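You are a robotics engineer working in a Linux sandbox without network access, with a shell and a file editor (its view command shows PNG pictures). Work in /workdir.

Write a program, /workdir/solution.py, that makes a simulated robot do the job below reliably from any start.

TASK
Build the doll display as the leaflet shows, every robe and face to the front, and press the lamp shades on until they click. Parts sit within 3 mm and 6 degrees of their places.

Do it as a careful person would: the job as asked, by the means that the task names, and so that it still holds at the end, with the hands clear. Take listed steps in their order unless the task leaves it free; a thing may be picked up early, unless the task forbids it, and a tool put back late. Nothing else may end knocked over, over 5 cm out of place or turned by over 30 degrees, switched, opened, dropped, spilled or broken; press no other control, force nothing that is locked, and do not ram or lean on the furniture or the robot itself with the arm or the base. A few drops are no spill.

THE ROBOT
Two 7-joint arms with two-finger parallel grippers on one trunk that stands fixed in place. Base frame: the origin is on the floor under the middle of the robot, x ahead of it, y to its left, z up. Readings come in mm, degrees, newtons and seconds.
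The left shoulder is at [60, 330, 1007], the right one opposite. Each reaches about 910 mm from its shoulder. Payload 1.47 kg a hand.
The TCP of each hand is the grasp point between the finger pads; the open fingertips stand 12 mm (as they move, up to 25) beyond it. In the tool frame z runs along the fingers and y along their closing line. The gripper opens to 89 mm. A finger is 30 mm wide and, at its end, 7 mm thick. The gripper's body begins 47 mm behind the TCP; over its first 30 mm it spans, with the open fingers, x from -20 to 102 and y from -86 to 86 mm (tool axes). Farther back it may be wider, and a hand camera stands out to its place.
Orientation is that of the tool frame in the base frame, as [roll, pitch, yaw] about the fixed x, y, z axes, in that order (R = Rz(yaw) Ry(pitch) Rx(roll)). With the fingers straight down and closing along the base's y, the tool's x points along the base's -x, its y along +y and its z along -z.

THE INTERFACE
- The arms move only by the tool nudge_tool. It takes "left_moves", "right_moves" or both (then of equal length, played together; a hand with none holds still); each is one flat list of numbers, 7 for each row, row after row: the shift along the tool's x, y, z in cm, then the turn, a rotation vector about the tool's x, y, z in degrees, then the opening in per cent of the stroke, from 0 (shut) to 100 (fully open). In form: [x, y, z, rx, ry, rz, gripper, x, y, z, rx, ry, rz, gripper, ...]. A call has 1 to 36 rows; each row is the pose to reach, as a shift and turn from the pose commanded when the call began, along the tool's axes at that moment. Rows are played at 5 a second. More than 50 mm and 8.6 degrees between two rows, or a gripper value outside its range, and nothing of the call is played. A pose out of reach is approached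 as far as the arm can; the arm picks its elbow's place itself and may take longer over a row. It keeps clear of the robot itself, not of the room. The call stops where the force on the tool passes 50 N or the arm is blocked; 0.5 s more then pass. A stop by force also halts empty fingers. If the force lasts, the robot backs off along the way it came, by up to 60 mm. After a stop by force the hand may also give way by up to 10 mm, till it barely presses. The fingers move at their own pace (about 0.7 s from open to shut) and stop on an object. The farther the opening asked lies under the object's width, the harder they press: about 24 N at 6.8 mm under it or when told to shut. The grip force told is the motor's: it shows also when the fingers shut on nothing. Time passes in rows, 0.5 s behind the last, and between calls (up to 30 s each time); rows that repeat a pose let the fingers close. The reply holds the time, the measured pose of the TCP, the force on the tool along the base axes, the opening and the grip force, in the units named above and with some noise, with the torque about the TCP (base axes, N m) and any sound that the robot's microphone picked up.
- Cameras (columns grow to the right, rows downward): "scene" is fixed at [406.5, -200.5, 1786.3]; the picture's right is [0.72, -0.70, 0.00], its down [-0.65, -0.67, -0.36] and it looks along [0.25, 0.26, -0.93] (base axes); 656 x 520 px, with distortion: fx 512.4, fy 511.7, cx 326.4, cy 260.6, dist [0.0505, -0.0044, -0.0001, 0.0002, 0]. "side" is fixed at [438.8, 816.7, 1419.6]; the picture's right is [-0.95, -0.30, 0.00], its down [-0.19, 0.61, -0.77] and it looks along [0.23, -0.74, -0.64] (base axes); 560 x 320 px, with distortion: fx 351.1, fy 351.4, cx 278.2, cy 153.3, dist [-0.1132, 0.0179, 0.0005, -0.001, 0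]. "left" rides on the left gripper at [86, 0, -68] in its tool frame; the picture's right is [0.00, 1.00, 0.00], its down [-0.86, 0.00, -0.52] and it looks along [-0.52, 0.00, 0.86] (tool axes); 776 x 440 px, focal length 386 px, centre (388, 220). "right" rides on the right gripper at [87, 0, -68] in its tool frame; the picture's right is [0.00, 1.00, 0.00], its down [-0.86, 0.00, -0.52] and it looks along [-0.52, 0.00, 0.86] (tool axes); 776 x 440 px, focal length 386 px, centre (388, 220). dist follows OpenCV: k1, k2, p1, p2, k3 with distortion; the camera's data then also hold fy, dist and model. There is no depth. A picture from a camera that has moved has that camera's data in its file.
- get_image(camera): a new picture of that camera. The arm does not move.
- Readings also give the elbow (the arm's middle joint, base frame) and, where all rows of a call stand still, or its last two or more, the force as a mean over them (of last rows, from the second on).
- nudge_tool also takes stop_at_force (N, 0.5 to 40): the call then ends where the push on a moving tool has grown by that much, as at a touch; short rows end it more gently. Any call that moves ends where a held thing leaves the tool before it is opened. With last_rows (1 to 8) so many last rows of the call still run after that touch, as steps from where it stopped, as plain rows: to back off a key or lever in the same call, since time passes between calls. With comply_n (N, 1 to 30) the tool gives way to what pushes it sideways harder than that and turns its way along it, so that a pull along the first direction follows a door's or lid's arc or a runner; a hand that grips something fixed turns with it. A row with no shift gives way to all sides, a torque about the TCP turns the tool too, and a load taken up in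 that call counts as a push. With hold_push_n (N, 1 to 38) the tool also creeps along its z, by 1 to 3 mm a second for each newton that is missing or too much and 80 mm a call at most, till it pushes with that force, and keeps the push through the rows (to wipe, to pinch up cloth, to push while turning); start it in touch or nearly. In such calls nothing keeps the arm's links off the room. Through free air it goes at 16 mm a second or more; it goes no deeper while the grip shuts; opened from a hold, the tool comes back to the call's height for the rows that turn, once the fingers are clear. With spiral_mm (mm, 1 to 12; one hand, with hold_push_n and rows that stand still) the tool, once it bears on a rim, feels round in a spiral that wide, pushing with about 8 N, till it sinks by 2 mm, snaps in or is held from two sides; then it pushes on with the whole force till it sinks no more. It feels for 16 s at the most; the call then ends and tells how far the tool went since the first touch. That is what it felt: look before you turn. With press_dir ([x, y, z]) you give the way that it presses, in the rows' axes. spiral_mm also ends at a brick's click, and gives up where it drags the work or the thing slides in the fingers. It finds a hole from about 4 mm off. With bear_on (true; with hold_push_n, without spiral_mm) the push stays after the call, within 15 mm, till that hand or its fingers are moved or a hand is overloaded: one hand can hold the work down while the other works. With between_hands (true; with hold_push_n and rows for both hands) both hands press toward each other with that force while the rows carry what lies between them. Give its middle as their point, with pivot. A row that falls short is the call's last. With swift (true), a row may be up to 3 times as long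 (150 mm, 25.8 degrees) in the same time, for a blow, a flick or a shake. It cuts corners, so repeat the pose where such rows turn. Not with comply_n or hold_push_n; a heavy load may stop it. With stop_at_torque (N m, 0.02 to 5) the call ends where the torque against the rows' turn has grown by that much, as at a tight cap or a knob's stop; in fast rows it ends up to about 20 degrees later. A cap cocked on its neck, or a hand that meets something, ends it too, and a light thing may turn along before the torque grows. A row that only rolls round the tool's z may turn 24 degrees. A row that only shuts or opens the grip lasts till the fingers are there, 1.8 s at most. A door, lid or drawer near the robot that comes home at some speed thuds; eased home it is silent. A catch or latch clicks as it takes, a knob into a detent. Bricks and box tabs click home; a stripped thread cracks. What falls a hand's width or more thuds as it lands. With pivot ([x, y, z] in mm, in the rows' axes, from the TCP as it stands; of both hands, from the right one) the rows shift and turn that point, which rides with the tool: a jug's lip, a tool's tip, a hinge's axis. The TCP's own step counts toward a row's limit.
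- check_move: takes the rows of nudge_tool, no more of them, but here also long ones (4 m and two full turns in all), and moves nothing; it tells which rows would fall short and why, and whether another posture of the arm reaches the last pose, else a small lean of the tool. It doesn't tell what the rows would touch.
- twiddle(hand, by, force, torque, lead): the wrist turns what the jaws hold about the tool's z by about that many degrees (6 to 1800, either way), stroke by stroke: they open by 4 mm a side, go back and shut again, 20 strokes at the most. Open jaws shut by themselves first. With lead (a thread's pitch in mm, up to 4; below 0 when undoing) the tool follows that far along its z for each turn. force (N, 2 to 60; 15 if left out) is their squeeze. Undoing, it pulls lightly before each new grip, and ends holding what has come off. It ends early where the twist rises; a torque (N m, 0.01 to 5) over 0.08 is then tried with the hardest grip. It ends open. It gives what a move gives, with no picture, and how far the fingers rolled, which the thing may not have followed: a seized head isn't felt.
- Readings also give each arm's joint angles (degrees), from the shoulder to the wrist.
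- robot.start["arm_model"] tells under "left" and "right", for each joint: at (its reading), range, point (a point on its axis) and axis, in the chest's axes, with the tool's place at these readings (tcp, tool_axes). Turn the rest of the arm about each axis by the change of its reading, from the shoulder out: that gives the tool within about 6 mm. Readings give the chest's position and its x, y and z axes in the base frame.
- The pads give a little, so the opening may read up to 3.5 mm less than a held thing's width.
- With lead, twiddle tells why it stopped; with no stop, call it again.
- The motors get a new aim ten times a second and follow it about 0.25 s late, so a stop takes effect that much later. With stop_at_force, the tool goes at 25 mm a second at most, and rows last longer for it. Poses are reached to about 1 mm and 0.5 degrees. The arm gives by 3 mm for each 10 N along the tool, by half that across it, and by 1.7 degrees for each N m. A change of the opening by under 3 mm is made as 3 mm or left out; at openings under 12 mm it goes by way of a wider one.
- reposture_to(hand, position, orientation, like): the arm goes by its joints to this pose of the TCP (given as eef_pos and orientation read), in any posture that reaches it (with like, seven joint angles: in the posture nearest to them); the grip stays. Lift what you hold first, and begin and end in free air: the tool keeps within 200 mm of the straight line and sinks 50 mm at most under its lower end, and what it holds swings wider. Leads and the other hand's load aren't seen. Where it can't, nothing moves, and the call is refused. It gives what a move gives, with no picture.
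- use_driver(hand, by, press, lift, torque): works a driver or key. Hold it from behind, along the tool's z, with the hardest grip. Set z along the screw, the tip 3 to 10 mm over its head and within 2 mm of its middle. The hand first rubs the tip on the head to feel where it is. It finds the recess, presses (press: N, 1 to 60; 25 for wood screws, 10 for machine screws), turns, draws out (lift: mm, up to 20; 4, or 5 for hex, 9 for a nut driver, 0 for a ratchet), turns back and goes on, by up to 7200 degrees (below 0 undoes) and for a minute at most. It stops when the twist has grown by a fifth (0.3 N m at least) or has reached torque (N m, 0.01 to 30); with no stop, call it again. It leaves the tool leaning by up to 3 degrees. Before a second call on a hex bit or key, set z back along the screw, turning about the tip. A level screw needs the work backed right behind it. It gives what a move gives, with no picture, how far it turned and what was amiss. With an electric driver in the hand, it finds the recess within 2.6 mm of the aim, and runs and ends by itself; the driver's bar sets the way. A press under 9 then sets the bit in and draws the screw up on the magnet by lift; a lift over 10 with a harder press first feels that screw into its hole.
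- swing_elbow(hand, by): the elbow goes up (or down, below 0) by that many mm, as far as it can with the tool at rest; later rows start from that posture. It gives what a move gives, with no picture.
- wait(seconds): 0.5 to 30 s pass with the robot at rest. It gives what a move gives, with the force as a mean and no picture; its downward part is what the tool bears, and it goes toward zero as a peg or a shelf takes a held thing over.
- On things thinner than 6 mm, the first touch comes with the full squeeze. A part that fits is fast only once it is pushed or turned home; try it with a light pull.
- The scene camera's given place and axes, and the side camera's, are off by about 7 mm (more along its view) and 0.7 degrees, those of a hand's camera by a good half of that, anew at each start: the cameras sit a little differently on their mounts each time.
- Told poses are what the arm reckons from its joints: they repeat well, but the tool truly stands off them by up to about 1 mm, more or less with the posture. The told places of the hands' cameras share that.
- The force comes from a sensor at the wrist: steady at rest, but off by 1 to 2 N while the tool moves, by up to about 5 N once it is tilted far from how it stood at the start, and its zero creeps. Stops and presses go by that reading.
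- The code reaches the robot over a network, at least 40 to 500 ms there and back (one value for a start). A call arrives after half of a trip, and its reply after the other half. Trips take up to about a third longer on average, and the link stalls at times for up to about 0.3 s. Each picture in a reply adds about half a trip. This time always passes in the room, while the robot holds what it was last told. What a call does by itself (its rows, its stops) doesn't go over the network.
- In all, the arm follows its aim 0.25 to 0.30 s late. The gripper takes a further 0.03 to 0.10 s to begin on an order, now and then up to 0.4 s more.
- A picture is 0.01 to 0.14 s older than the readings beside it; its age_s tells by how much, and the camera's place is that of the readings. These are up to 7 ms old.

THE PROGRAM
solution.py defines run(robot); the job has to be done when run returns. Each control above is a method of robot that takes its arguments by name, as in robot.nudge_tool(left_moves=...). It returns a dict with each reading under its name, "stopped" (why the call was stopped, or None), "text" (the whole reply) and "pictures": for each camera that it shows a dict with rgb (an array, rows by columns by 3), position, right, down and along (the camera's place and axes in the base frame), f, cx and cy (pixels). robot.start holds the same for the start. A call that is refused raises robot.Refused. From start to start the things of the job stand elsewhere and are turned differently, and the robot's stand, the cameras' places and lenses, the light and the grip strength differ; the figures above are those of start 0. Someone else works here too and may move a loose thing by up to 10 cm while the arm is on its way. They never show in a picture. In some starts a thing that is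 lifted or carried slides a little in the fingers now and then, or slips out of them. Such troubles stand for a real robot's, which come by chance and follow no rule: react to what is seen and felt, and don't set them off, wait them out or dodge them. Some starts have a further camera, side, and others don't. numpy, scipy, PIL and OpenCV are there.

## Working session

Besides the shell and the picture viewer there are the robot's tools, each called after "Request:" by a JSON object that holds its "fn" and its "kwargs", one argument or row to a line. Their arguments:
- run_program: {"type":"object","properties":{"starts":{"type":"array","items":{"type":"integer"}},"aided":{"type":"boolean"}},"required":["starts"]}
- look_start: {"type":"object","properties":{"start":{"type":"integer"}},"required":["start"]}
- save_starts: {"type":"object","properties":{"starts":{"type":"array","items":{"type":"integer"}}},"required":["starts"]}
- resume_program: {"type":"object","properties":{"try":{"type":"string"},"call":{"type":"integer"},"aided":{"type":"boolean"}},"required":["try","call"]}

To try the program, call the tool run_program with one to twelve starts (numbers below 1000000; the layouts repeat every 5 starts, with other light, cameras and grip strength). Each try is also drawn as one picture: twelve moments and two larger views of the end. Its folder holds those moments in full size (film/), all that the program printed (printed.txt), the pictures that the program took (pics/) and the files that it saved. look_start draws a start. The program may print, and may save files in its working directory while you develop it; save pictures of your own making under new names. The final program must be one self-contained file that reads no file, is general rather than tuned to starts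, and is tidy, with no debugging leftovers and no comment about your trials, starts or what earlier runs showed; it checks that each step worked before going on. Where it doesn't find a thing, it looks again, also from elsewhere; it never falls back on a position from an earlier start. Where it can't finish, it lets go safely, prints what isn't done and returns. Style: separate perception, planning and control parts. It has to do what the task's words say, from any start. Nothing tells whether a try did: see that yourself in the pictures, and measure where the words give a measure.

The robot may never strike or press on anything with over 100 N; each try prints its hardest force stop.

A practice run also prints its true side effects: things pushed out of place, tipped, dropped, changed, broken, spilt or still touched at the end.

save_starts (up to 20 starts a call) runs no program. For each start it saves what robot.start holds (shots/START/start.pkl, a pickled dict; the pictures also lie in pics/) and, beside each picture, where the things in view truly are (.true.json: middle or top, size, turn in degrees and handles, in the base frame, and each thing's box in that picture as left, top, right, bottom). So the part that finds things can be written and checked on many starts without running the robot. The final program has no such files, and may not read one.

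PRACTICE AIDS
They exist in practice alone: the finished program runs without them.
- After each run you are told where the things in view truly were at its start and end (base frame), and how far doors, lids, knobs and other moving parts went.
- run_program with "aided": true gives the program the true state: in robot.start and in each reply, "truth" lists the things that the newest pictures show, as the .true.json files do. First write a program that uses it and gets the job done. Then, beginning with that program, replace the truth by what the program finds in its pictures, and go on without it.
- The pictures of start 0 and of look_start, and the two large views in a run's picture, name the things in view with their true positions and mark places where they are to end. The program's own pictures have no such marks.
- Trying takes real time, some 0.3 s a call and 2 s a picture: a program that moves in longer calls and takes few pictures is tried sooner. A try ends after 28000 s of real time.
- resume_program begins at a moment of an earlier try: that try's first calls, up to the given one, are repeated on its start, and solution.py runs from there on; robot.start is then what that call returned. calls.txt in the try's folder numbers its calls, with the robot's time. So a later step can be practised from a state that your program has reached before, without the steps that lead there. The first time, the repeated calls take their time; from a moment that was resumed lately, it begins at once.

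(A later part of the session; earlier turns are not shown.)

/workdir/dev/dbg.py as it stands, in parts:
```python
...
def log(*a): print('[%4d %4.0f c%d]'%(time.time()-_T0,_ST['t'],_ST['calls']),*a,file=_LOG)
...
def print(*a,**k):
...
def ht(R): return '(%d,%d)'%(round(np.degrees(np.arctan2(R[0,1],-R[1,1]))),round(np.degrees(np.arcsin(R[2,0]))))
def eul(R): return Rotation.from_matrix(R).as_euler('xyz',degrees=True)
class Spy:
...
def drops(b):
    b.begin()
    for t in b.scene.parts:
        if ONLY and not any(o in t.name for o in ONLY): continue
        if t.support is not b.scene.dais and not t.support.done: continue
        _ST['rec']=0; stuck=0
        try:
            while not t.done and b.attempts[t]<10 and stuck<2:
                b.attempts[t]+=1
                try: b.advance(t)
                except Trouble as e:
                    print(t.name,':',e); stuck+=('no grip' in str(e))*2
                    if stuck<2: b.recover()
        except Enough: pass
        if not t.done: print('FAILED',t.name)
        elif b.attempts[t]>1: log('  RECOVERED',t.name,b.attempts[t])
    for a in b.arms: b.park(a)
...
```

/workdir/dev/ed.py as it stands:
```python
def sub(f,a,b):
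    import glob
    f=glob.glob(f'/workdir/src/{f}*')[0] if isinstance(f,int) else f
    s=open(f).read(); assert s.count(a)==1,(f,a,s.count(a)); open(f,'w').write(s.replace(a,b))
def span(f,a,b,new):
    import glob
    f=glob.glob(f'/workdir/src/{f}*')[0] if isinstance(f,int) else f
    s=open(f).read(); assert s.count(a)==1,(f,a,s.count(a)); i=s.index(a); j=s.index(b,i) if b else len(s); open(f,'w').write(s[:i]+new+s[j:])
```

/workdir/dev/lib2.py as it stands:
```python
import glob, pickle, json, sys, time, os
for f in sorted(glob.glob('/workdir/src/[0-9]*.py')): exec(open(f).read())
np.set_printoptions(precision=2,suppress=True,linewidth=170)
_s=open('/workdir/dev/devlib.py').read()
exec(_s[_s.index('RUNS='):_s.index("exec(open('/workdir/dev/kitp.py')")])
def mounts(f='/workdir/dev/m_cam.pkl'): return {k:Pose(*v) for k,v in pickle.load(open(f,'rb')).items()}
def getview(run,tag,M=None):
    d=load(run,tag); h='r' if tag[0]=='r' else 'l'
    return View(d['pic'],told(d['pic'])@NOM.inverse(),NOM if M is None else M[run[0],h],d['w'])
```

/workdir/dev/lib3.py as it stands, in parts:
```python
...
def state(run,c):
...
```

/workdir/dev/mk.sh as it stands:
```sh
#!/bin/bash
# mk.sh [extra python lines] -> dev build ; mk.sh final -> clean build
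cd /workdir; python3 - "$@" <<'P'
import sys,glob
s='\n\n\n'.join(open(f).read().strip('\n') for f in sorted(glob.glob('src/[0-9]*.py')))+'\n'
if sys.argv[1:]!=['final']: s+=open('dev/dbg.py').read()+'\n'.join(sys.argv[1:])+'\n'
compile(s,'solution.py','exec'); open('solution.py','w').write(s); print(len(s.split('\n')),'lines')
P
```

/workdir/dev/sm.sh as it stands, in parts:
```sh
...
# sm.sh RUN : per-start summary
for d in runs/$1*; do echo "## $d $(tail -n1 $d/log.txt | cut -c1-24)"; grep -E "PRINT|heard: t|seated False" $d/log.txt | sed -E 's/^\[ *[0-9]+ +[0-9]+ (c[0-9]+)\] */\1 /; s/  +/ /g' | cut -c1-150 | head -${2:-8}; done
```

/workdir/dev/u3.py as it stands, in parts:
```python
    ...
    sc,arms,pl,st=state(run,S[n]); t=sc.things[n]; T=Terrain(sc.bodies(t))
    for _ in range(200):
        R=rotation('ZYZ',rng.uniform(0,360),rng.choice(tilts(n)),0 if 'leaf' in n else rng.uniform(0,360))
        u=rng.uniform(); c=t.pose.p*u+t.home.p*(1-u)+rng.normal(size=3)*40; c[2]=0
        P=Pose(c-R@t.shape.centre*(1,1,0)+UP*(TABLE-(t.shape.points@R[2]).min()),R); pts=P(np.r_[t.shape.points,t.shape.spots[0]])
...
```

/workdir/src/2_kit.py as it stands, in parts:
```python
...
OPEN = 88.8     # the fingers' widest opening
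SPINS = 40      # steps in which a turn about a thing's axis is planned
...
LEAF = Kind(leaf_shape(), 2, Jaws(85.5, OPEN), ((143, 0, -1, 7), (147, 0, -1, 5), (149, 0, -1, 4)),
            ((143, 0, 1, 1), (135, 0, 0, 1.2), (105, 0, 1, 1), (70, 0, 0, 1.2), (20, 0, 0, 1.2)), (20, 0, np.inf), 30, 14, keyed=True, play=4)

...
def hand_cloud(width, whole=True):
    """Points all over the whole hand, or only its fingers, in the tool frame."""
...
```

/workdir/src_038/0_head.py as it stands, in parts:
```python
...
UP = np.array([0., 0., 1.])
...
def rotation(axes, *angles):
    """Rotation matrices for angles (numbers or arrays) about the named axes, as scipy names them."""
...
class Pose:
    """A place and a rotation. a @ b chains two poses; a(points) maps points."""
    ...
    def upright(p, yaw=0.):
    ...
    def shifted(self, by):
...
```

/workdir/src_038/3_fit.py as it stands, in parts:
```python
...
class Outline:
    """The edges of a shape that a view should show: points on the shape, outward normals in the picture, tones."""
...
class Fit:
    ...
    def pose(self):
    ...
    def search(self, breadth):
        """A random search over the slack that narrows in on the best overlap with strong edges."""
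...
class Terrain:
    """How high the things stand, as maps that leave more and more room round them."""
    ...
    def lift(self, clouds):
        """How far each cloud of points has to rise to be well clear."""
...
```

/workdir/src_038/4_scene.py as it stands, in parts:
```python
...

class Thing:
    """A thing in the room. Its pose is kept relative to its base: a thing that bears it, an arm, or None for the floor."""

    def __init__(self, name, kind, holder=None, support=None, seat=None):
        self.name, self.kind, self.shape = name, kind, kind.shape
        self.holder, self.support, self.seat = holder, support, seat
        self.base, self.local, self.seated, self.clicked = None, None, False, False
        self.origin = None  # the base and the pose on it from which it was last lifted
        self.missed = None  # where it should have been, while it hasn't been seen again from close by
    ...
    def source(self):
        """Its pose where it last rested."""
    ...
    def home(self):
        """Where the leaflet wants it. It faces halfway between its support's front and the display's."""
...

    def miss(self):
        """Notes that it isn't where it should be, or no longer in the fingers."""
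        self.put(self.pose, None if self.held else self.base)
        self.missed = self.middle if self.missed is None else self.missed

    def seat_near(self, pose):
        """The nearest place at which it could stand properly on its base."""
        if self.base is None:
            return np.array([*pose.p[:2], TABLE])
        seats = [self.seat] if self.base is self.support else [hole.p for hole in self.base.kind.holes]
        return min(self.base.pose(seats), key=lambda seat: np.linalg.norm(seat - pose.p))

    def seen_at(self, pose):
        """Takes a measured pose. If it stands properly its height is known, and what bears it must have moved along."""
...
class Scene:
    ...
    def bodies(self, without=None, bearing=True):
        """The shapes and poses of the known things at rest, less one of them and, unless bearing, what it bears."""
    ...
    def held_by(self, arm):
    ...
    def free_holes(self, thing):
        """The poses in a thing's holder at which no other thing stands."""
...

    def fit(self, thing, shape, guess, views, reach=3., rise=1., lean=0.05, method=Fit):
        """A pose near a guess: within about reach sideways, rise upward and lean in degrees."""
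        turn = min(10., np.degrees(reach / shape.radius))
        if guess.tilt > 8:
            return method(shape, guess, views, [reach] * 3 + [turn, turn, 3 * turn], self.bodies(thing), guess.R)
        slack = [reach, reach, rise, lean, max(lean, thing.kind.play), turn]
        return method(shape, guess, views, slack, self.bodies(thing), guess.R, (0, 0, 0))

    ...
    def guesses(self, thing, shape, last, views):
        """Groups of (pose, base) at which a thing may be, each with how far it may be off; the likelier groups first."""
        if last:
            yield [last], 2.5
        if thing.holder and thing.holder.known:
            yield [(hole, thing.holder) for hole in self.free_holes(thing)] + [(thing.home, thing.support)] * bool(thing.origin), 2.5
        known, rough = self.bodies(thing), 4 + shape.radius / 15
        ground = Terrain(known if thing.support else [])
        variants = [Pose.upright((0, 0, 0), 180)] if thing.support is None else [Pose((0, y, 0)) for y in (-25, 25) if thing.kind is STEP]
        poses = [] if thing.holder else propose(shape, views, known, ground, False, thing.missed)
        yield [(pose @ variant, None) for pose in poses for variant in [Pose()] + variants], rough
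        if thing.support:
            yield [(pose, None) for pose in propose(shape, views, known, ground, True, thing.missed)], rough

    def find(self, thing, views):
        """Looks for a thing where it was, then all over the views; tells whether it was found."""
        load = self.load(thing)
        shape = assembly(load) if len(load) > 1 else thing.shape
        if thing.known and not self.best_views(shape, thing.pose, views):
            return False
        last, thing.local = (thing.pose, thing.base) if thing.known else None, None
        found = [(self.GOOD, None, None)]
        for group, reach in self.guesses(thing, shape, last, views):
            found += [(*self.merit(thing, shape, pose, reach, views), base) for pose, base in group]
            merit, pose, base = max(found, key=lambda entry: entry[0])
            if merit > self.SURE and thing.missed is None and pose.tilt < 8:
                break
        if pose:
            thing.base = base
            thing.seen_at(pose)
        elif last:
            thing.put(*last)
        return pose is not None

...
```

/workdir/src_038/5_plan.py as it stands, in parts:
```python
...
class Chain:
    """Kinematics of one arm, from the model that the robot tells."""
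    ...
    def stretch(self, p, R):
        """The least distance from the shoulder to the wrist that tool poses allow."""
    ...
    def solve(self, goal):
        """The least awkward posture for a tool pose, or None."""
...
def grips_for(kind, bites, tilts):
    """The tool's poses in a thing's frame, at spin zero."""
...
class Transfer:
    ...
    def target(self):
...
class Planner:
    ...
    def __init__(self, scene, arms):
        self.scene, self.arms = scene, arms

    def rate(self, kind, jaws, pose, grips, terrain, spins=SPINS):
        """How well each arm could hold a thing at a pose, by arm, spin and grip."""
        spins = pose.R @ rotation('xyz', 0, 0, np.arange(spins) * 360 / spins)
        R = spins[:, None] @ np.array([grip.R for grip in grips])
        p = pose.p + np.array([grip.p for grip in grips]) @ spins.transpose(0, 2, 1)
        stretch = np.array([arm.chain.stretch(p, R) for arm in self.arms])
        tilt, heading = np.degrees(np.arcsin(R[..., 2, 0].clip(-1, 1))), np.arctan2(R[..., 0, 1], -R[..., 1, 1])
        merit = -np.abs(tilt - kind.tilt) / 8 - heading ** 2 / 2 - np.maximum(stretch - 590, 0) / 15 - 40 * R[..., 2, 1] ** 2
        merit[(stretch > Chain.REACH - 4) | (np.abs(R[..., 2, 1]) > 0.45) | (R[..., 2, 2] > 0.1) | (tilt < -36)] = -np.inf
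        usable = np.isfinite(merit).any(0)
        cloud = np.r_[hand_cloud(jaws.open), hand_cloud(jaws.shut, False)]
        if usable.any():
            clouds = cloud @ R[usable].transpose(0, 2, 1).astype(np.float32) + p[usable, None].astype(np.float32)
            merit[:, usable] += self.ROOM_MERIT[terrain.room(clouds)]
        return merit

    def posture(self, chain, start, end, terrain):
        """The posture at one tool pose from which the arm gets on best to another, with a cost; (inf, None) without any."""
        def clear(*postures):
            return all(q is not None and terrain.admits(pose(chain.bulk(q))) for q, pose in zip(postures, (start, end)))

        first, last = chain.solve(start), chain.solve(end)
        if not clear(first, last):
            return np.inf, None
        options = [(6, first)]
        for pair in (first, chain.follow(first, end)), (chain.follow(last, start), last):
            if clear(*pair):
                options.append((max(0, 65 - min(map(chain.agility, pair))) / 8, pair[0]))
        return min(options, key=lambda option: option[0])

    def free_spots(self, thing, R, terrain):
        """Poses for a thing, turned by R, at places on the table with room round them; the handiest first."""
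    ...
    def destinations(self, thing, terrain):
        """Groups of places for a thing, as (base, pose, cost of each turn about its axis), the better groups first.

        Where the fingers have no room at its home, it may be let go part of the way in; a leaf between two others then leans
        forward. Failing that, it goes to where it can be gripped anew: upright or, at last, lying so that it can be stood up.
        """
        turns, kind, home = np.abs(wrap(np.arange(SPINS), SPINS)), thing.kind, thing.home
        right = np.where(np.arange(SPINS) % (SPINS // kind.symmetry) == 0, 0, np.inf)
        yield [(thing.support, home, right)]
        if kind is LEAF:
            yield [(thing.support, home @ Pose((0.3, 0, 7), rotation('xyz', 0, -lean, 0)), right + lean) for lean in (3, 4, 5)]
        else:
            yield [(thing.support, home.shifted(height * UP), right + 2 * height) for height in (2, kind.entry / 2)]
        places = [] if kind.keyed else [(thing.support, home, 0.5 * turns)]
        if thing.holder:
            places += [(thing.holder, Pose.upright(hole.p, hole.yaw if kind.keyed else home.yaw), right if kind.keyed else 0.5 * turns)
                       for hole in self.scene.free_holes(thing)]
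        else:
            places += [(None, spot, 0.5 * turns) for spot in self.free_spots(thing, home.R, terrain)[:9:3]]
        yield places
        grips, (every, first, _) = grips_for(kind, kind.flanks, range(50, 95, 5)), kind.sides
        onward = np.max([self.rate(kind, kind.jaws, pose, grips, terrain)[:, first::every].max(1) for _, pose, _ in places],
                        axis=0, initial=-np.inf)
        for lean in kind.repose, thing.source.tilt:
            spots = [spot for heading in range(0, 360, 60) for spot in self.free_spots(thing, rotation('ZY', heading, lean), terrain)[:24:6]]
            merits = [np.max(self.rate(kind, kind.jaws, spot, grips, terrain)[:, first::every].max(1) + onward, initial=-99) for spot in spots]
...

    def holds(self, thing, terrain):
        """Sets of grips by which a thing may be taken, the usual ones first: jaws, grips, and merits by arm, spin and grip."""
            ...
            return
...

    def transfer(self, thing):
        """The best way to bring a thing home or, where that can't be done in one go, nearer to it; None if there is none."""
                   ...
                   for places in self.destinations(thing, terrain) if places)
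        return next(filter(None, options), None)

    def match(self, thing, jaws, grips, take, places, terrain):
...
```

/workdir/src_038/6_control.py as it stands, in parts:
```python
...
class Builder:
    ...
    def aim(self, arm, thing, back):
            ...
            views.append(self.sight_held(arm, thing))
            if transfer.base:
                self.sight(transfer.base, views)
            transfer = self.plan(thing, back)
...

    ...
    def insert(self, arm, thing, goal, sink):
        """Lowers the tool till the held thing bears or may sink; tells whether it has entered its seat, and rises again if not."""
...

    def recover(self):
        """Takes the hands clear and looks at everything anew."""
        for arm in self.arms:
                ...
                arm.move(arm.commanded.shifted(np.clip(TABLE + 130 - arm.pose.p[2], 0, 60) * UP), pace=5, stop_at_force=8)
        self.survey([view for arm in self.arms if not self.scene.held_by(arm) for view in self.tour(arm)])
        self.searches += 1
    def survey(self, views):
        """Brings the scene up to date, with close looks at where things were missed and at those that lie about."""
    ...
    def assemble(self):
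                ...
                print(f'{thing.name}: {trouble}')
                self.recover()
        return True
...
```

```bash
cd /workdir && python3 - <<'P'
import sys; sys.path.insert(0,'dev')
from ed import *
sub(2,"((143, 0, 1, 1), (135, 0, 0, 1.2), (105, 0, 1, 1), (70, 0, 0, 1.2), (20, 0, 0, 1.2)), (20, 0, np.inf), 30, 14, keyed=True, play=4)",
"""((143, 0, -1, 1.7), (143, 0, 1, 1.2), (135, 0, 0, 1.2), (105, 0, 1, 1.2), (70, 0, 0, 1.2), (20, 0, 0, 1.2)),
            (20, 0, np.inf), 30, 14, keyed=True, play=4)""")
span(4,"    def miss(self):","    def seat_near",'''    def miss(self):
        """Notes that it isn't where it should be. If it has left the fingers, its place is unknown."""
        self.missed, self.seated = self.middle if self.missed is None else self.missed, False
        if self.held:
            self.base = self.local = None

''')
sub(4,"""        if thing.holder and thing.holder.known:
            yield [(hole, thing.holder) for hole in self.free_holes(thing)] + [(thing.home, thing.support)] * bool(thing.origin), 2.5
""","""        if thing.holder and thing.holder.known:
            yield [(hole, thing.holder) for hole in self.free_holes(thing)], 2.5
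        if thing.origin and thing.support.known:
            yield [(thing.home, thing.support)], 2.5
""")
sub(4,"""        if pose:
            thing.base = base
            thing.seen_at(pose)
""","""        if pose:
            thing.base = base
            thing.seen_at(foot_first(pose, thing.missed) if thing.kind is LEAF and thing.missed is not None and not last else pose)
""")
sub(4,"class Thing:","""def foot_first(pose, point):
    \"\"\"A fallen leaf's pose. Its ends look alike, but it comes down on its foot, so that is the one nearer under where it fell from.\"\"\"
    upended = pose @ Pose(153.8 * UP, rotation('xyz', 180, 0, 0))
    return min(pose, upended, key=lambda pose: np.hypot(*(pose.p - point)[:2]) + 3 * pose.p[2])


class Thing:""")
sub(4,"    def fit(self, thing, shape, guess,",'''    def in_sight(self, thing, views):
        """Whether the views should show enough of a thing to tell where it is."""
        return sum(len(Outline(thing.shape, thing.pose, view, self.bodies(thing)).points) for view in views) > thing.shape.radius

    def fit(self, thing, shape, guess,''')
sub(5,"""        self.scene, self.arms = scene, arms
""","""        self.scene, self.arms = scene, arms
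        self.latest = None  # the tool's pose that the last plan leads to first
        self.shunned = []   # such poses that didn't work out
""")
sub(5,"| (tilt < -36)] = -np.inf\n","""| (tilt < -47)] = -np.inf
        for tool in self.shunned:
            merit -= 4 * ((np.linalg.norm(p - tool.p, axis=-1) < 20) & (np.sum(R * tool.R, axis=(-2, -1)) > 2.9))
""")
sub(5,"""        first, last = chain.solve(start), chain.solve(end)
        if not clear(first, last):
""","""        first, last = chain.solve(start), chain.solve(end)
        overhead = max(chain.stretch(pose.p + terrain.lift(pose(hand_cloud(OPEN))) * UP, pose.R) for pose in (start, end))
        if overhead > chain.REACH + 3 or not clear(first, last):
""")
span(5,"        yield [(thing.support, home, right)]","    def holds(self",'''        groups = [[(thing.support, home, right)]]
        if kind is LEAF:
            groups += [[(thing.support, home @ Pose((0.3, 0, 7), rotation('xyz', 0, -lean, 0)), right + lean) for lean in (3, 4, 5)]]
        else:
            groups += [[(thing.support, home.shifted(height * UP), right + 2 * height) for height in (2, kind.entry / 2)]]
        yield from groups
        places = [] if kind.keyed else [(thing.support, home, 0.5 * turns)]
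        if thing.holder:
            places += [(thing.holder, Pose.upright(hole.p, hole.yaw if kind.keyed else home.yaw), right if kind.keyed else 0.5 * turns)
                       for hole in self.scene.free_holes(thing)]
        else:
            places += [(None, spot, 0.5 * turns) for spot in self.free_spots(thing, home.R, terrain)[:9:3]]
        yield places
        grips, (every, first, _) = grips_for(kind, kind.flanks, [-45, -40, -35, *range(50, 95, 5)]), kind.sides

        def merit(pose):
            return self.rate(kind, kind.jaws, pose, grips, terrain)[:, first::every].max(1)

        onward = np.max([merit(pose) for _, pose, _ in sum(groups, places)], axis=0)
        for lean in kind.repose, thing.source.tilt:
            spots = [spot for heading in range(0, 360, 60) for spot in self.free_spots(thing, rotation('ZY', heading, lean), terrain)[:24:6]]
            costs = [-np.max(merit(spot) + onward) for spot in spots]
            yield [(None, spots[k], np.full(SPINS, costs[k])) for k in np.argsort(costs)[:8]]

''')
sub(5,"""        return next(filter(None, options), None)
""","""        found = next(filter(None, options), None)
        self.latest = found and (found.target if thing.held else found.start) @ found.grip
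        return found

    def shun(self):
        \"\"\"Makes later plans keep off the tool's pose that the last one led to.\"\"\"
        self.shunned += [self.latest] if self.latest else []
        self.latest = None
""")
sub(6,"            if transfer.base:\n","            if transfer.base and self.scene.in_sight(transfer.base, views):\n")
sub(6,'''    def recover(self):
        """Takes the hands clear and looks at everything anew."""''','''    def recover(self, thing):
        """Takes the hands clear and looks at everything anew. Unless the thing slipped, it is to be handled otherwise."""''')
sub(6,"        self.survey([view for arm in self.arms if not self.scene.held_by(arm)","""        if thing.known:
            self.planner.shun()
        self.survey([view for arm in self.arms if not self.scene.held_by(arm)""")
sub(6,"                self.recover()","                self.recover(thing)")
sub('dev/dbg.py',"b.recover()","b.recover(t)")
P
export OMP_NUM_THREADS=1; cat dev/u5.py 2>/dev/null | head -3; cat > dev/u6.py <<'P'
# nominal plans: overhead stretch and in_sight margins
exec(open('/workdir/dev/lib3.py').read())
import re
for run in sys.argv[1:]:
    out=[]
    for l in open('/workdir/runs/%s/log.txt'%run):
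        m=re.search(r'c(\d+)\] ===== (.*) 1$',l)
        if not m: continue
        sc,arms,pl,st=state(run,int(m.group(1))); t=sc.things[m.group(2)]; T=Terrain(sc.bodies(t,False))
        tr=pl.transfer(t); R=Chain.REACH; ch=tr.arm.chain
        o=[ch.stretch(p.p+T.lift(p(hand_cloud(OPEN)))*UP,p.R) for p in (tr.start@tr.grip,tr.target@tr.grip)]
        if max(o)>632 or tr.base is not t.support: out.append('%s %s%s>%s %d %d %s'%(t.name,tr.arm.hand[0],ht((tr.start@tr.grip).R),ht((tr.target@tr.grip).R),*o,tr.base and tr.base.name))
    print(run,out,flush=True)
P
(python3 dev/u6.py 036_start43 036_start45 036_start46 > /tmp/o1 & python3 dev/u6.py 036_start47 036_start49 > /tmp/o2; wait; cat /tmp/o1 /tmp/o2)
python3 - <<'P'
exec(open('/workdir/dev/lib3.py').read())
sc,arms,pl,st=state('038_start60',1378); t=sc.things['right bare head']; tr=pl.transfer(t); print(tr.arm.hand,ht((tr.start@tr.grip).R),ht((tr.target@tr.grip).R),tr.base and tr.base.name)
P
```

```text
036_start43 ['step l(-90, 35)>(-92, 35) 466 633 dais']
036_start45 []
036_start46 []
036_start47 ['step l(-91, 35)>(-91, 35) 473 638 dais']
036_start49 []
right (-61, 71) (-29, 0) head block
```

```bash
cd /workdir && python3 - <<'P'
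import glob,re,collections
D=collections.defaultdict(list)
for f in glob.glob('runs/036_*/log.txt')+glob.glob('runs/038_*/log.txt'):
    L=open(f).read().split('\n')
    for a,b in zip(L,L[1:]):
        if ' held [' in a and ' fit ' in b and 'held' not in b:
            m=re.search(r'fit (.*?) +\[(.*?)\] (\w+) ([\d.]+)/(\d+)',b)
            if m: D[m.group(1).split()[-1]].append((int(int(m.group(5))/max(.01,float(m.group(4)))),float(m.group(4))))
for k,v in D.items(): print(k,len(v),sorted(v)[:8],'min score',sorted(s for _,s in v)[:4])
P
export OMP_NUM_THREADS=1; (python3 dev/u3.py leaf 14 1 v > /tmp/o1 & python3 dev/u3.py leaf 14 2 v > /tmp/o2; wait; cat /tmp/o1 /tmp/o2)
```

```text
dais 278 [(0, 0.0), (0, 0.0), (0, 0.0), (62, 0.81), (69, 0.91), (70, 1.0), (77, 0.84), (79, 0.88)] min score [0.0, 0.0, 0.0, 0.62]
step 123 [(32, 0.91), (42, 0.98), (53, 1.0), (65, 1.0), (70, 0.97), (70, 1.0), (77, 0.95), (84, 0.83)] min score [0.56, 0.63, 0.65, 0.65]
body 134 [(104, 0.9), (151, 0.93), (152, 0.94), (153, 0.94), (154, 0.91), (154, 0.95), (155, 0.94), (155, 0.95)] min score [0.84, 0.87, 0.87, 0.87]
stem 59 [(50, 1.0), (50, 1.0), (50, 1.0), (50, 1.0), (51, 1.0), (51, 1.0), (51, 1.0), (51, 1.0)] min score [0.98, 1.0, 1.0, 1.0]
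block 2 [(330, 0.88), (617, 0.9)] min score [0.88, 0.9]
rack 98 [(47, 0.89), (113, 0.89), (225, 0.7), (288, 0.69), (288, 0.72), (290, 0.71), (290, 0.73), (291, 0.69)] min score [0.58, 0.58, 0.6, 0.6]
45 left leaf at [836 290] top->-104 tilt 90: NONE gap 6 [(85.5,0,-99),(82,2,-99),(80,0,-99),(44,0,-99),(52,0,-99)] k2 0s
{'leaf': '0/1'}
{}
```

```bash
cd /workdir && python3 - <<'P'
import sys; sys.path.insert(0,'dev')
from ed import *
sub(4,"for view in views) > thing.shape.radius","for view in views) > 30 * max(1, thing.shape.radius / 70)")
sub('dev/u3.py',"rng.normal(size=3)*40","rng.normal(size=3)*(110 if 'leaf' in n else 40)")
sub('dev/u3.py',"range(200)","range(600)")
P
export OMP_NUM_THREADS=1; (python3 dev/u3.py leaf 14 1 v > /tmp/o1 & python3 dev/u3.py leaf 14 2 v > /tmp/o2; wait; cat /tmp/o1 /tmp/o2)
```

```text
49 left leaf at [848 286] top->-88 tilt 90: NONE gap 6 [(85.5,0,-99),(54,0,-99),(82,1,-99),(80,0,-99),(22,0,-99)] k0 0s
52 right leaf at [831 330] top->99 tilt 90: NONE gap 18 [(85.5,0,-99),(54,0,-99),(44,0,-99),(82,0,-99),(24,1,-99)] k1 0s
50 left leaf at [849 496] top->152 tilt 89: l(-28,25)>(-120,23)lie l(60,-8)>(-2,83)dais 2s
45 middle leaf at [834 487] top->56 tilt 89: NONE gap 43 [(85.5,0,-99),(30,0,-99),(52,0,-99),(50,1,-99),(80,0,-99)] k3 0s
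48 middle leaf at [843 410] top->132 tilt 90: l(133,-35)>(77,55)rack l(77,30)>(-2,34)dais 1s
48 middle leaf at [634 420] top->82 tilt 89: NONE gap 9 [(85.5,0,-99),(54,0,-99),(80,0,-99)] k5 0s
52 middle leaf at [725 444] top->-10 tilt 90: l(-10,-5)>(-91,85)rack l(-91,30)>(-1,34)dais 1s
48 middle leaf at [548  34] top->118 tilt 90: l(-61,45)>(-103,-45)rack l(77,30)>(-2,34)dais 1s
50 middle leaf at [536  41] top->-28 tilt 90: l(-28,-10)>(-91,80)rack l(-91,30)>(-2,34)dais 1s
49 left leaf at [523 160] top->99 tilt 90: l(-81,55)>(92,-35)rack l(-88,30)>(5,30)dais 1s
45 middle leaf at [719 557] top->135 tilt 90: l(-44,65)>(88,-25)rack l(-92,30)>(-2,34)dais 1s
47 middle leaf at [757 517] top->-144 tilt 89: l(35,45)>(90,-45)rack l(-90,30)>(-1,34)dais 1s
45 right leaf at [524 263] top->-82 tilt 90: r(98,55)>(178,-35)dais 0s
50 right leaf at [830 449] top->-136 tilt 89: NONE gap 26 [(85.5,0,-99),(38,0,-99)] k13 0s
{'leaf': '9/14'}
50 right leaf at [544 141] top->65 tilt 90: l(-115,45)>(-91,-45)rack l(-91,35)>(-2,35)dais 1s
48 right leaf at [539 105] top->140 tilt 89: r(-39,55)>(178,-35)*dais 0s
43 left leaf at [838 442] top->132 tilt 90: NONE gap 30 [(85.5,2,-14),(48,0,-99),(80,0,-99),(62,0,-99)] k2 2s
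48 middle leaf at [558 129] top->90 tilt 90: l(-90,45)>(-103,-45)rack l(77,30)>(-2,34)dais 1s
48 left leaf at [810 431] top->173 tilt 90: NONE gap 8 [(85.5,0,-99),(80,0,-99),(78,0,-99),(38,0,-99)] k4 0s
45 right leaf at [562 206] top->-9 tilt 90: l(170,20)>(-120,18)lie l(60,-8)>(-2,80)dais 2s
43 left leaf at [604 214] top->-114 tilt 89: l(65,65)>(178,-25)dais 0s
43 middle leaf at [531  70] top->29 tilt 90: l(29,-25)>(77,65)rack l(77,30)>(-2,34)dais 1s
47 middle leaf at [558 110] top->-106 tilt 90: l(74,60)>(90,-30)rack l(-90,30)>(-1,34)dais 1s
45 left leaf at [773 526] top->56 tilt 90: l(57,35)>(60,37)lie l(60,-8)>(-2,83)dais 2s
52 right leaf at [801 441] top->143 tilt 90: l(-36,65)>(89,-25)rack l(-91,45)>(-1,45)dais 1s
45 left leaf at [836 457] top->-128 tilt 90: l(52,15)>(-120,13)lie l(60,-8)>(-2,83)dais 2s
48 middle leaf at [523 126] top->70 tilt 90: l(-110,45)>(-103,-45)rack l(77,30)>(-2,34)dais 1s
47 middle leaf at [846 380] top->-74 tilt 90: NONE gap 50 [(85.5,0,-99),(82,1,-99),(80,0,-99),(44,0,-99),(52,0,-99)] k13 0s
{'leaf': '11/14'}
```

```bash
cd /workdir && python3 - <<'P'
import sys; sys.path.insert(0,'dev')
from ed import *
sub(2,"30, 14, keyed=True, play=4)","30, 14, keyed=True, play=4, repose=90)")
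P
dev/mk.sh "LIMIT=3" "DROP=1" "DROPS='leaf'" "MAIN=drops" "ONLY=['step','leaf']"
```

```text
2141 lines
```

Request:
{"fn": "run_program", "kwargs": {
  "starts": [69,70,71,72],
  "aided": true
}}

```text
start 69: the program ran to its end; ended at 1840 s after 1106 calls; force stops 0; side effects: doll screen0 on the floor; picture: runs/040_start69/film.png
truly, at the start (base frame, mm): black dais middle [732.0, 63.0, 755.0], turned -85.0 degrees; red step middle [565.0, 52.0, 765.0], turned -95.0 degrees; gold screen leaf middle [723.0, 369.0, 823.0], turned 1.0 degrees; gold screen leaf middle [724.0, 324.0, 823.0], turned 1.0 degrees; gold screen leaf middle [726.0, 271.0, 823.0], turned 1.0 degrees; blue doll body middle [831.0, -150.0, 763.0], turned -84.0 degrees; tall-hatted doll head middle [694.0, -220.0, 779.0], turned -96.0 degrees; purple doll body middle [601.0, -228.0, 763.0], turned -98.0 degrees; crowned doll head middle [694.0, -164.0, 773.0], turned -78.0 degrees; pink doll body middle [817.0, -225.0, 760.0], turned -68.0 degrees; bare doll head middle [747.0, -248.0, 771.0], turned -105.0 degrees; yellow doll body middle [606.0, -137.0, 760.0], turned -102.0 degrees; bare doll head middle [746.0, -136.0, 771.0], turned -69.0 degrees; green doll body middle [634.0, -334.0, 760.0], turned -74.0 degrees; bare doll head middle [746.0, -192.0, 771.0], turned -87.0 degrees; black lamp stem middle [608.0, 360.0, 785.0], turned -98.0 degrees
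truly, at the end (base frame, mm): black dais middle [732.0, 63.0, 755.0], turned -85.0 degrees; red step middle [758.0, 66.0, 785.0], turned 95.0 degrees; gold screen leaf middle [-54.0, 315.0, 3.0], turned 124.0 degrees; gold screen leaf middle [682.0, -31.0, 778.0], turned -52.0 degrees; gold screen leaf middle [841.0, 111.0, 754.0], turned 5.0 degrees; blue doll body middle [831.0, -150.0, 763.0], turned -84.0 degrees; tall-hatted doll head middle [694.0, -220.0, 779.0], turned -96.0 degrees; purple doll body middle [601.0, -228.0, 763.0], turned -98.0 degrees; crowned doll head middle [694.0, -164.0, 773.0], turned -78.0 degrees; pink doll body middle [817.0, -225.0, 760.0], turned -68.0 degrees; bare doll head middle [747.0, -248.0, 771.0], turned -105.0 degrees; yellow doll body middle [606.0, -137.0, 760.0], turned -102.0 degrees; bare doll head middle [746.0, -136.0, 771.0], turned -69.0 degrees; green doll body middle [634.0, -334.0, 760.0], turned -74.0 degrees; bare doll head middle [746.0, -192.0, 771.0], turned -87.0 degrees; black lamp stem middle [608.0, 360.0, 785.0], turned -98.0 degrees
right leaf : dropped
right leaf : no grip suits it
FAILED right leaf
left leaf : dropped
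left leaf : it wasn't seen
left leaf : it wasn't seen
left leaf : it wasn't seen
FAILED left leaf
middle leaf : dropped
middle leaf : it wasn't seen
middle leaf : it wasn't seen
middle leaf : it wasn't seen
FAILED middle leaf

start 70: the program ran to its end; ended at 1457 s after 897 calls; force stops 0; side effects: doll screen0 on the floor; picture: runs/040_start70/film.png
truly, at the start (base frame, mm): black dais middle [715.0, 64.0, 755.0], turned -92.0 degrees; red step middle [560.0, 68.0, 765.0], turned -80.0 degrees; gold screen leaf middle [724.0, 365.0, 823.0], turned -2.0 degrees; gold screen leaf middle [723.0, 320.0, 823.0], turned -2.0 degrees; gold screen leaf middle [722.0, 267.0, 823.0], turned -2.0 degrees; blue doll body middle [823.0, -136.0, 763.0], turned -93.0 degrees; tall-hatted doll head middle [694.0, -215.0, 779.0], turned -94.0 degrees; purple doll body middle [571.0, -243.0, 763.0], turned -109.0 degrees; crowned doll head middle [690.0, -159.0, 773.0], turned -76.0 degrees; pink doll body middle [827.0, -226.0, 760.0], turned -59.0 degrees; bare doll head middle [747.0, -240.0, 771.0], turned -103.0 degrees; yellow doll body middle [557.0, -154.0, 760.0], turned -117.0 degrees; bare doll head middle [741.0, -128.0, 771.0], turned -67.0 degrees; green doll body middle [551.0, -315.0, 760.0], turned -94.0 degrees; bare doll head middle [744.0, -184.0, 771.0], turned -85.0 degrees; black lamp stem middle [594.0, 354.0, 785.0], turned -91.0 degrees
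truly, at the end (base frame, mm): black dais middle [715.0, 64.0, 755.0], turned -92.0 degrees; red step middle [741.0, 63.0, 785.0], turned -92.0 degrees; gold screen leaf middle [-218.0, 415.0, 3.0], turned 65.0 degrees; gold screen leaf middle [724.0, 315.0, 823.0], turned -2.0 degrees; gold screen leaf middle [779.0, -29.0, 823.0], turned -92.0 degrees; blue doll body middle [823.0, -136.0, 763.0], turned -93.0 degrees; tall-hatted doll head middle [694.0, -215.0, 779.0], turned -94.0 degrees; purple doll body middle [571.0, -243.0, 763.0], turned -109.0 degrees; crowned doll head middle [690.0, -159.0, 773.0], turned -76.0 degrees; pink doll body middle [827.0, -226.0, 760.0], turned -59.0 degrees; bare doll head middle [747.0, -240.0, 771.0], turned -103.0 degrees; yellow doll body middle [557.0, -154.0, 760.0], turned -117.0 degrees; bare doll head middle [741.0, -128.0, 771.0], turned -67.0 degrees; green doll body middle [551.0, -315.0, 760.0], turned -94.0 degrees; bare doll head middle [744.0, -184.0, 771.0], turned -85.0 degrees; black lamp stem middle [594.0, 354.0, 785.0], turned -91.0 degrees
right leaf : dropped
solution.py:2009: UserWarning: Gimbal lock detected. Setting third angle to zero since it is not possible to uniquely determine all angles.
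  r=old(*a,**k); after(r,*a,**k); return r
left leaf : dropped
left leaf : it wasn't seen
left leaf : it wasn't seen
left leaf : it wasn't seen
FAILED left leaf
middle leaf : dropped
middle leaf : it wasn't seen
middle leaf : it wasn't seen
middle leaf : it wasn't seen
FAILED middle leaf

start 71: the program ran to its end; ended at 607 s after 404 calls; force stops 0; side effects: none; picture: runs/040_start71/film.png
truly, at the start (base frame, mm): black dais middle [729.0, 48.0, 755.0], turned -88.0 degrees; red step middle [563.0, 41.0, 765.0], turned -97.0 degrees; gold screen leaf middle [702.0, 354.0, 823.0], turned 4.0 degrees; gold screen leaf middle [705.0, 309.0, 823.0], turned 4.0 degrees; gold screen leaf middle [709.0, 256.0, 823.0], turned 4.0 degrees; blue doll body middle [822.0, -155.0, 763.0], turned -72.0 degrees; tall-hatted doll head middle [694.0, -243.0, 779.0], turned -94.0 degrees; purple doll body middle [614.0, -245.0, 763.0], turned -119.0 degrees; crowned doll head middle [691.0, -187.0, 773.0], turned -76.0 degrees; pink doll body middle [814.0, -265.0, 760.0], turned -77.0 degrees; bare doll head middle [748.0, -268.0, 771.0], turned -103.0 degrees; yellow doll body middle [558.0, -162.0, 760.0], turned -117.0 degrees; bare doll head middle [741.0, -156.0, 771.0], turned -67.0 degrees; green doll body middle [624.0, -327.0, 760.0], turned -97.0 degrees; bare doll head middle [745.0, -212.0, 771.0], turned -85.0 degrees; black lamp stem middle [568.0, 281.0, 785.0], turned -109.0 degrees
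truly, at the end (base frame, mm): black dais middle [729.0, 48.0, 755.0], turned -88.0 degrees; red step middle [755.0, 49.0, 785.0], turned 92.0 degrees; gold screen leaf middle [793.0, 141.0, 823.0], turned 93.0 degrees; gold screen leaf middle [797.0, 51.0, 823.0], turned 92.0 degrees; gold screen leaf middle [800.0, -38.0, 823.0], turned 92.0 degrees; blue doll body middle [822.0, -155.0, 763.0], turned -72.0 degrees; tall-hatted doll head middle [694.0, -243.0, 779.0], turned -94.0 degrees; purple doll body middle [614.0, -245.0, 763.0], turned -119.0 degrees; crowned doll head middle [691.0, -187.0, 773.0], turned -76.0 degrees; pink doll body middle [814.0, -265.0, 760.0], turned -77.0 degrees; bare doll head middle [748.0, -268.0, 771.0], turned -103.0 degrees; yellow doll body middle [558.0, -162.0, 760.0], turned -117.0 degrees; bare doll head middle [741.0, -156.0, 771.0], turned -67.0 degrees; green doll body middle [624.0, -327.0, 760.0], turned -97.0 degrees; bare doll head middle [745.0, -212.0, 771.0], turned -85.0 degrees; black lamp stem middle [568.0, 281.0, 785.0], turned -109.0 degrees
right leaf : dropped
middle leaf : dropped

start 72: the program ran to its end; ended at 1033 s after 582 calls; force stops 0; side effects: none; picture: runs/040_start72/film.png
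truly, at the start (base frame, mm): black dais middle [735.0, 65.0, 755.0], turned -91.0 degrees; red step middle [598.0, 92.0, 765.0], turned -91.0 degrees; gold screen leaf middle [724.0, 360.0, 823.0], turned -1.0 degrees; gold screen leaf middle [723.0, 315.0, 823.0], turned -1.0 degrees; gold screen leaf middle [723.0, 262.0, 823.0], turned -1.0 degrees; blue doll body middle [816.0, -135.0, 763.0], turned -77.0 degrees; tall-hatted doll head middle [697.0, -220.0, 779.0], turned -95.0 degrees; purple doll body middle [555.0, -256.0, 763.0], turned -88.0 degrees; crowned doll head middle [695.0, -164.0, 773.0], turned -77.0 degrees; pink doll body middle [812.0, -273.0, 760.0], turned -70.0 degrees; bare doll head middle [750.0, -247.0, 771.0], turned -104.0 degrees; yellow doll body middle [560.0, -112.0, 760.0], turned -123.0 degrees; bare doll head middle [747.0, -135.0, 771.0], turned -68.0 degrees; green doll body middle [634.0, -318.0, 760.0], turned -95.0 degrees; bare doll head middle [748.0, -191.0, 771.0], turned -86.0 degrees; black lamp stem middle [538.0, 328.0, 785.0], turned -81.0 degrees
truly, at the end (base frame, mm): black dais middle [735.0, 65.0, 755.0], turned -91.0 degrees; red step middle [761.0, 64.0, 785.0], turned -91.0 degrees; gold screen leaf middle [805.0, 153.0, 823.0], turned -91.0 degrees; gold screen leaf middle [803.0, 63.0, 823.0], turned -91.0 degrees; gold screen leaf middle [801.0, -26.0, 823.0], turned 89.0 degrees; blue doll body middle [816.0, -135.0, 763.0], turned -77.0 degrees; tall-hatted doll head middle [697.0, -220.0, 779.0], turned -95.0 degrees; purple doll body middle [555.0, -256.0, 763.0], turned -88.0 degrees; crowned doll head middle [695.0, -164.0, 773.0], turned -77.0 degrees; pink doll body middle [812.0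, -273.0, 760.0], turned -70.0 degrees; bare doll head middle [750.0, -247.0, 771.0], turned -104.0 degrees; yellow doll body middle [560.0, -112.0, 760.0], turned -123.0 degrees; bare doll head middle [747.0, -135.0, 771.0], turned -68.0 degrees; green doll body middle [634.0, -318.0, 760.0], turned -95.0 degrees; bare doll head middle [748.0, -191.0, 771.0], turned -86.0 degrees; black lamp stem middle [538.0, 328.0, 785.0], turned -81.0 degrees
right leaf : dropped
left leaf : dropped
middle leaf : dropped
```

```bash
cd /workdir; for s in 69 70 71 72; do echo == $s; grep -E "DROP|plan .*leaf|PLACED .*leaf|find .*leaf|PRINT|RECOV" runs/040_start$s/log.txt | sed -E 's/^\[ *[0-9]+ +[0-9]+ (c[0-9]+)\] */\1 /; s/  +/ /g; s/ grip .*//' | awk '!(/plan/ && p==$2 $3) && !(/c3[0-9] find/){print} {p=$2 $3}' | cut -c1-120 | head -32; done
```

```text
== 69
c53 find right leaf True [725.6 275.3 746. ] [-0. -3. 91.6]
c53 find left leaf True [723.6 365.4 746. ] [ 0. 3. 91.5]
c53 find middle leaf True [724.6 320.4 746. ] [ 0. 2.9 91.4]
c80 plan right leaf left (-88,42) (5,45) dais [807.8 -20.1 746. ] -174.9
c92 DROP right leaf at [751.8 88.3 823.2]
c93 PRINT right leaf : dropped
c169 find right leaf True [846.8 34.9 754.1] [-89.6 -74.6 4.6]
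c191 find right leaf True [847.1 35. 754.4] [-90. -74.7 5. ]
c191 plan right leaf NONE
c191 PRINT right leaf : no
c191 PRINT FAILED right leaf
c191 plan left leaf left (92,27) (5,30) dais [792.1 158.9 746. ] 5.0
c206 DROP left leaf at [616.3 342.8 834.2]
c207 PRINT left leaf : dropped
c306 find right leaf True [833.6 188.3 754.2] [ 90.9 -74.7 4.2]
c306 find left leaf False
c328 find right leaf True [847.1 35.1 754.6] [-90.4 -74.6 5.3]
c328 PRINT left leaf : it wasn't seen
c429 find right leaf True [846.8 35. 754.2] [-89.4 -74.7 4.5]
c429 find left leaf False
c453 find right leaf True [833.7 188.4 753.8] [ 89.4 -75. 5.5]
c453 PRINT left leaf : it wasn't seen
c556 find right leaf True [833.5 188.2 754.5] [ 90.5 -74.6 4.5]
c556 find left leaf False
c578 find right leaf True [847.1 35. 754.3] [-90. -74.6 5. ]
c578 PRINT left leaf : it wasn't seen
c578 PRINT FAILED left leaf
c578 plan middle leaf left (-89,33) (5,30) dais [799.9 69.4 746. ] -175.0
c590 DROP middle leaf at [760.4 65.1 822.1]
c591 PRINT middle leaf : dropped
c714 find right leaf True [833.8 188.1 754. ] [ 89.9 -74.6 5.1]
c714 find left leaf True [629. -79.7 752.4] [-35.1 65.8 5.1]
== 70
c50 find right leaf True [723.2 271.3 746. ] [-0. -3.2 88.4]
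c50 find left leaf True [725.8 361. 746. ] [ 0. 3. 88.3]
c50 find middle leaf True [724.5 316.4 746. ] [ 0. 2.7 88.2]
c127 plan right leaf left (-92,32) (-2,35) dais [779.7 -28.3 746. ] 177.5
c139 DROP right leaf at [725.9 221.5 811.8]
c140 PRINT right leaf : dropped
c219 find right leaf True [729.7 288.7 765.5] [ 2.7 66.6 -92. ]
c244 find right leaf True [717.3 148. 825.8] [178.2 -66.7 87. ]
c244 plan right leaf left (-95,23) (-120,0) None [521.2 442.9 742.9] -120.0
c269 PLACED right leaf seated False turn 62.3
c269 plan right leaf left (60,-20) (-2,70) dais [779.8 -28.7 746. ] 177.6
c294 PLACED right leaf seated True turn 0.0
c307 PLACED right leaf seated True turn 0.0
c307 RECOVERED right leaf 4
c307 plan left leaf left (89,27) (-3,30) dais [788.8 151.6 746. ] -2.5
c322 DROP left leaf at [626.7 325.6 834.6]
c323 PRINT left leaf : dropped
c400 find left leaf False
c400 PRINT left leaf : it wasn't seen
c481 find left leaf False
c481 PRINT left leaf : it wasn't seen
c563 find left leaf False
c563 PRINT left leaf : it wasn't seen
c563 PRINT FAILED left leaf
c563 plan middle leaf left (88,27) (-2,33) dais [784.3 60.8 753. ] -2.5
c578 DROP middle leaf at [725.1 277.3 781.8]
c579 PRINT middle leaf : dropped
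c681 find left leaf True [724.4 315.3 746. ] [ 0. 0.1 88.4]
c681 find middle leaf False
c681 PRINT middle leaf : it wasn't seen
c789 find middle leaf False
c789 PRINT middle leaf : it wasn't seen
== 71
c51 find right leaf True [708.8 260.3 746. ] [-0. -3. 94.2]
c51 find left leaf True [702.2 349.9 746. ] [ 0. 2.9 94.2]
c51 find middle leaf True [705.5 304.6 746. ] [ 0. 3. 94.1]
c79 plan right leaf left (-86,42) (2,45) dais [800.5 -39.4 746. ] -177.7
c94 DROP right leaf at [664.6 173.4 787.4]
c95 PRINT right leaf : dropped
c175 find right leaf True [664.6 217.1 767.3] [119.9 77.5 2.4]
c203 find right leaf True [664.5 217.4 767.7] [120.7 77.3 3.3]
c203 plan right leaf left (-118,-41) (2,55) dais [800.2 -39.5 746. ] 2.3
c228 PLACED right leaf seated True turn -0.0
c228 RECOVERED right leaf 2
c228 plan left leaf left (-86,33) (2,30) dais [793.6 140.8 746. ] -177.7
c255 PLACED left leaf seated True turn 0.3
c255 plan middle leaf left (-86,38) (2,40) dais [797.2 51.1 753. ] -177.6
c267 DROP middle leaf at [736.1 147.3 812.8]
c268 PRINT middle leaf : dropped
c338 find middle leaf True [686.9 250.1 765.2] [ 172.3 89.9 -131.9]
c363 find middle leaf True [773.4 377.8 764.4] [ -43.9 89.7 -168.2]
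c363 plan middle leaf left (-124,-25) (2,69) dais [797. 50.9 753. ] 2.4
c388 PLACED middle leaf seated True turn -0.1
c401 PLACED middle leaf seated True turn -0.1
c401 RECOVERED middle leaf 3
== 72
c53 find right leaf True [723.1 267.8 746. ] [ 0. -3. 89.7]
c53 find left leaf True [724. 359.1 746. ] [ 0. 2.3 89.7]
c53 find middle leaf True [723.7 313.4 746. ] [ 0. 2.6 89.5]
c80 plan right leaf left (-90,37) (-1,40) dais [800. -26.1 746. ] 178.7
c92 DROP right leaf at [673.6 182.5 787.5]
c93 PRINT right leaf : dropped
c176 find right leaf True [663.7 230.5 762.9] [104.4 73.8 0.1]
c204 find right leaf True [663.8 230.6 763.3] [104.7 74. 0.5]
c204 plan right leaf left (-105,-37) (-1,55) dais [799.9 -26. 746. ] -1.2
c229 PLACED right leaf seated True turn 0.1
c242 PLACED right leaf seated True turn 0.2
c242 RECOVERED right leaf 3
c242 plan left leaf left (89,27) (-1,30) dais [803.8 154.2 746. ] -1.3
c257 DROP left leaf at [697.7 240. 820.5]
c258 PRINT left leaf : dropped
c334 find left leaf True [662.2 272.2 773.2] [-118.8 73.1 92.7]
c362 find left leaf True [531.3 195.1 751.4] [60.6 73.5 92.1]
c390 plan left leaf left (33,-6) (-1,75) dais [803.8 154.1 746. ] -1.3
c412 PLACED left leaf seated True turn -0.1
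c412 RECOVERED left leaf 2
c412 plan middle leaf left (89,27) (-1,35) dais [803.3 63.9 753. ] -1.3
c427 DROP middle leaf at [746.7 158.1 822.1]
c428 PRINT middle leaf : dropped
c501 find middle leaf True [687.8 206.2 767.8] [-149.5 -80.5 177.4]
c529 find middle leaf True [553.6 134.7 746.1] [-23.6 82.4 4.3]
c557 plan middle leaf left (28,-13) (-1,75) dais [801.9 64.1 753. ] -1.1
c579 PLACED middle leaf seated True turn -0.1
c579 RECOVERED middle leaf 2
```

```bash
cd /workdir && python3 - <<'P'
import sys; sys.path.insert(0,'dev')
from ed import *
sub(4," and thing.missed is not None and not last else pose)"," and thing.missed is not None else pose)")
sub('dev/dbg.py',"def eul(R): return","import warnings; warnings.simplefilter('ignore')\ndef eul(R): return")
P
dev/mk.sh "LIMIT=3" "DROP=0.3" "DROPS='step|body|head|stem|shade|tree|leaf'" "MAIN=drops"
```

```text
2141 lines
```

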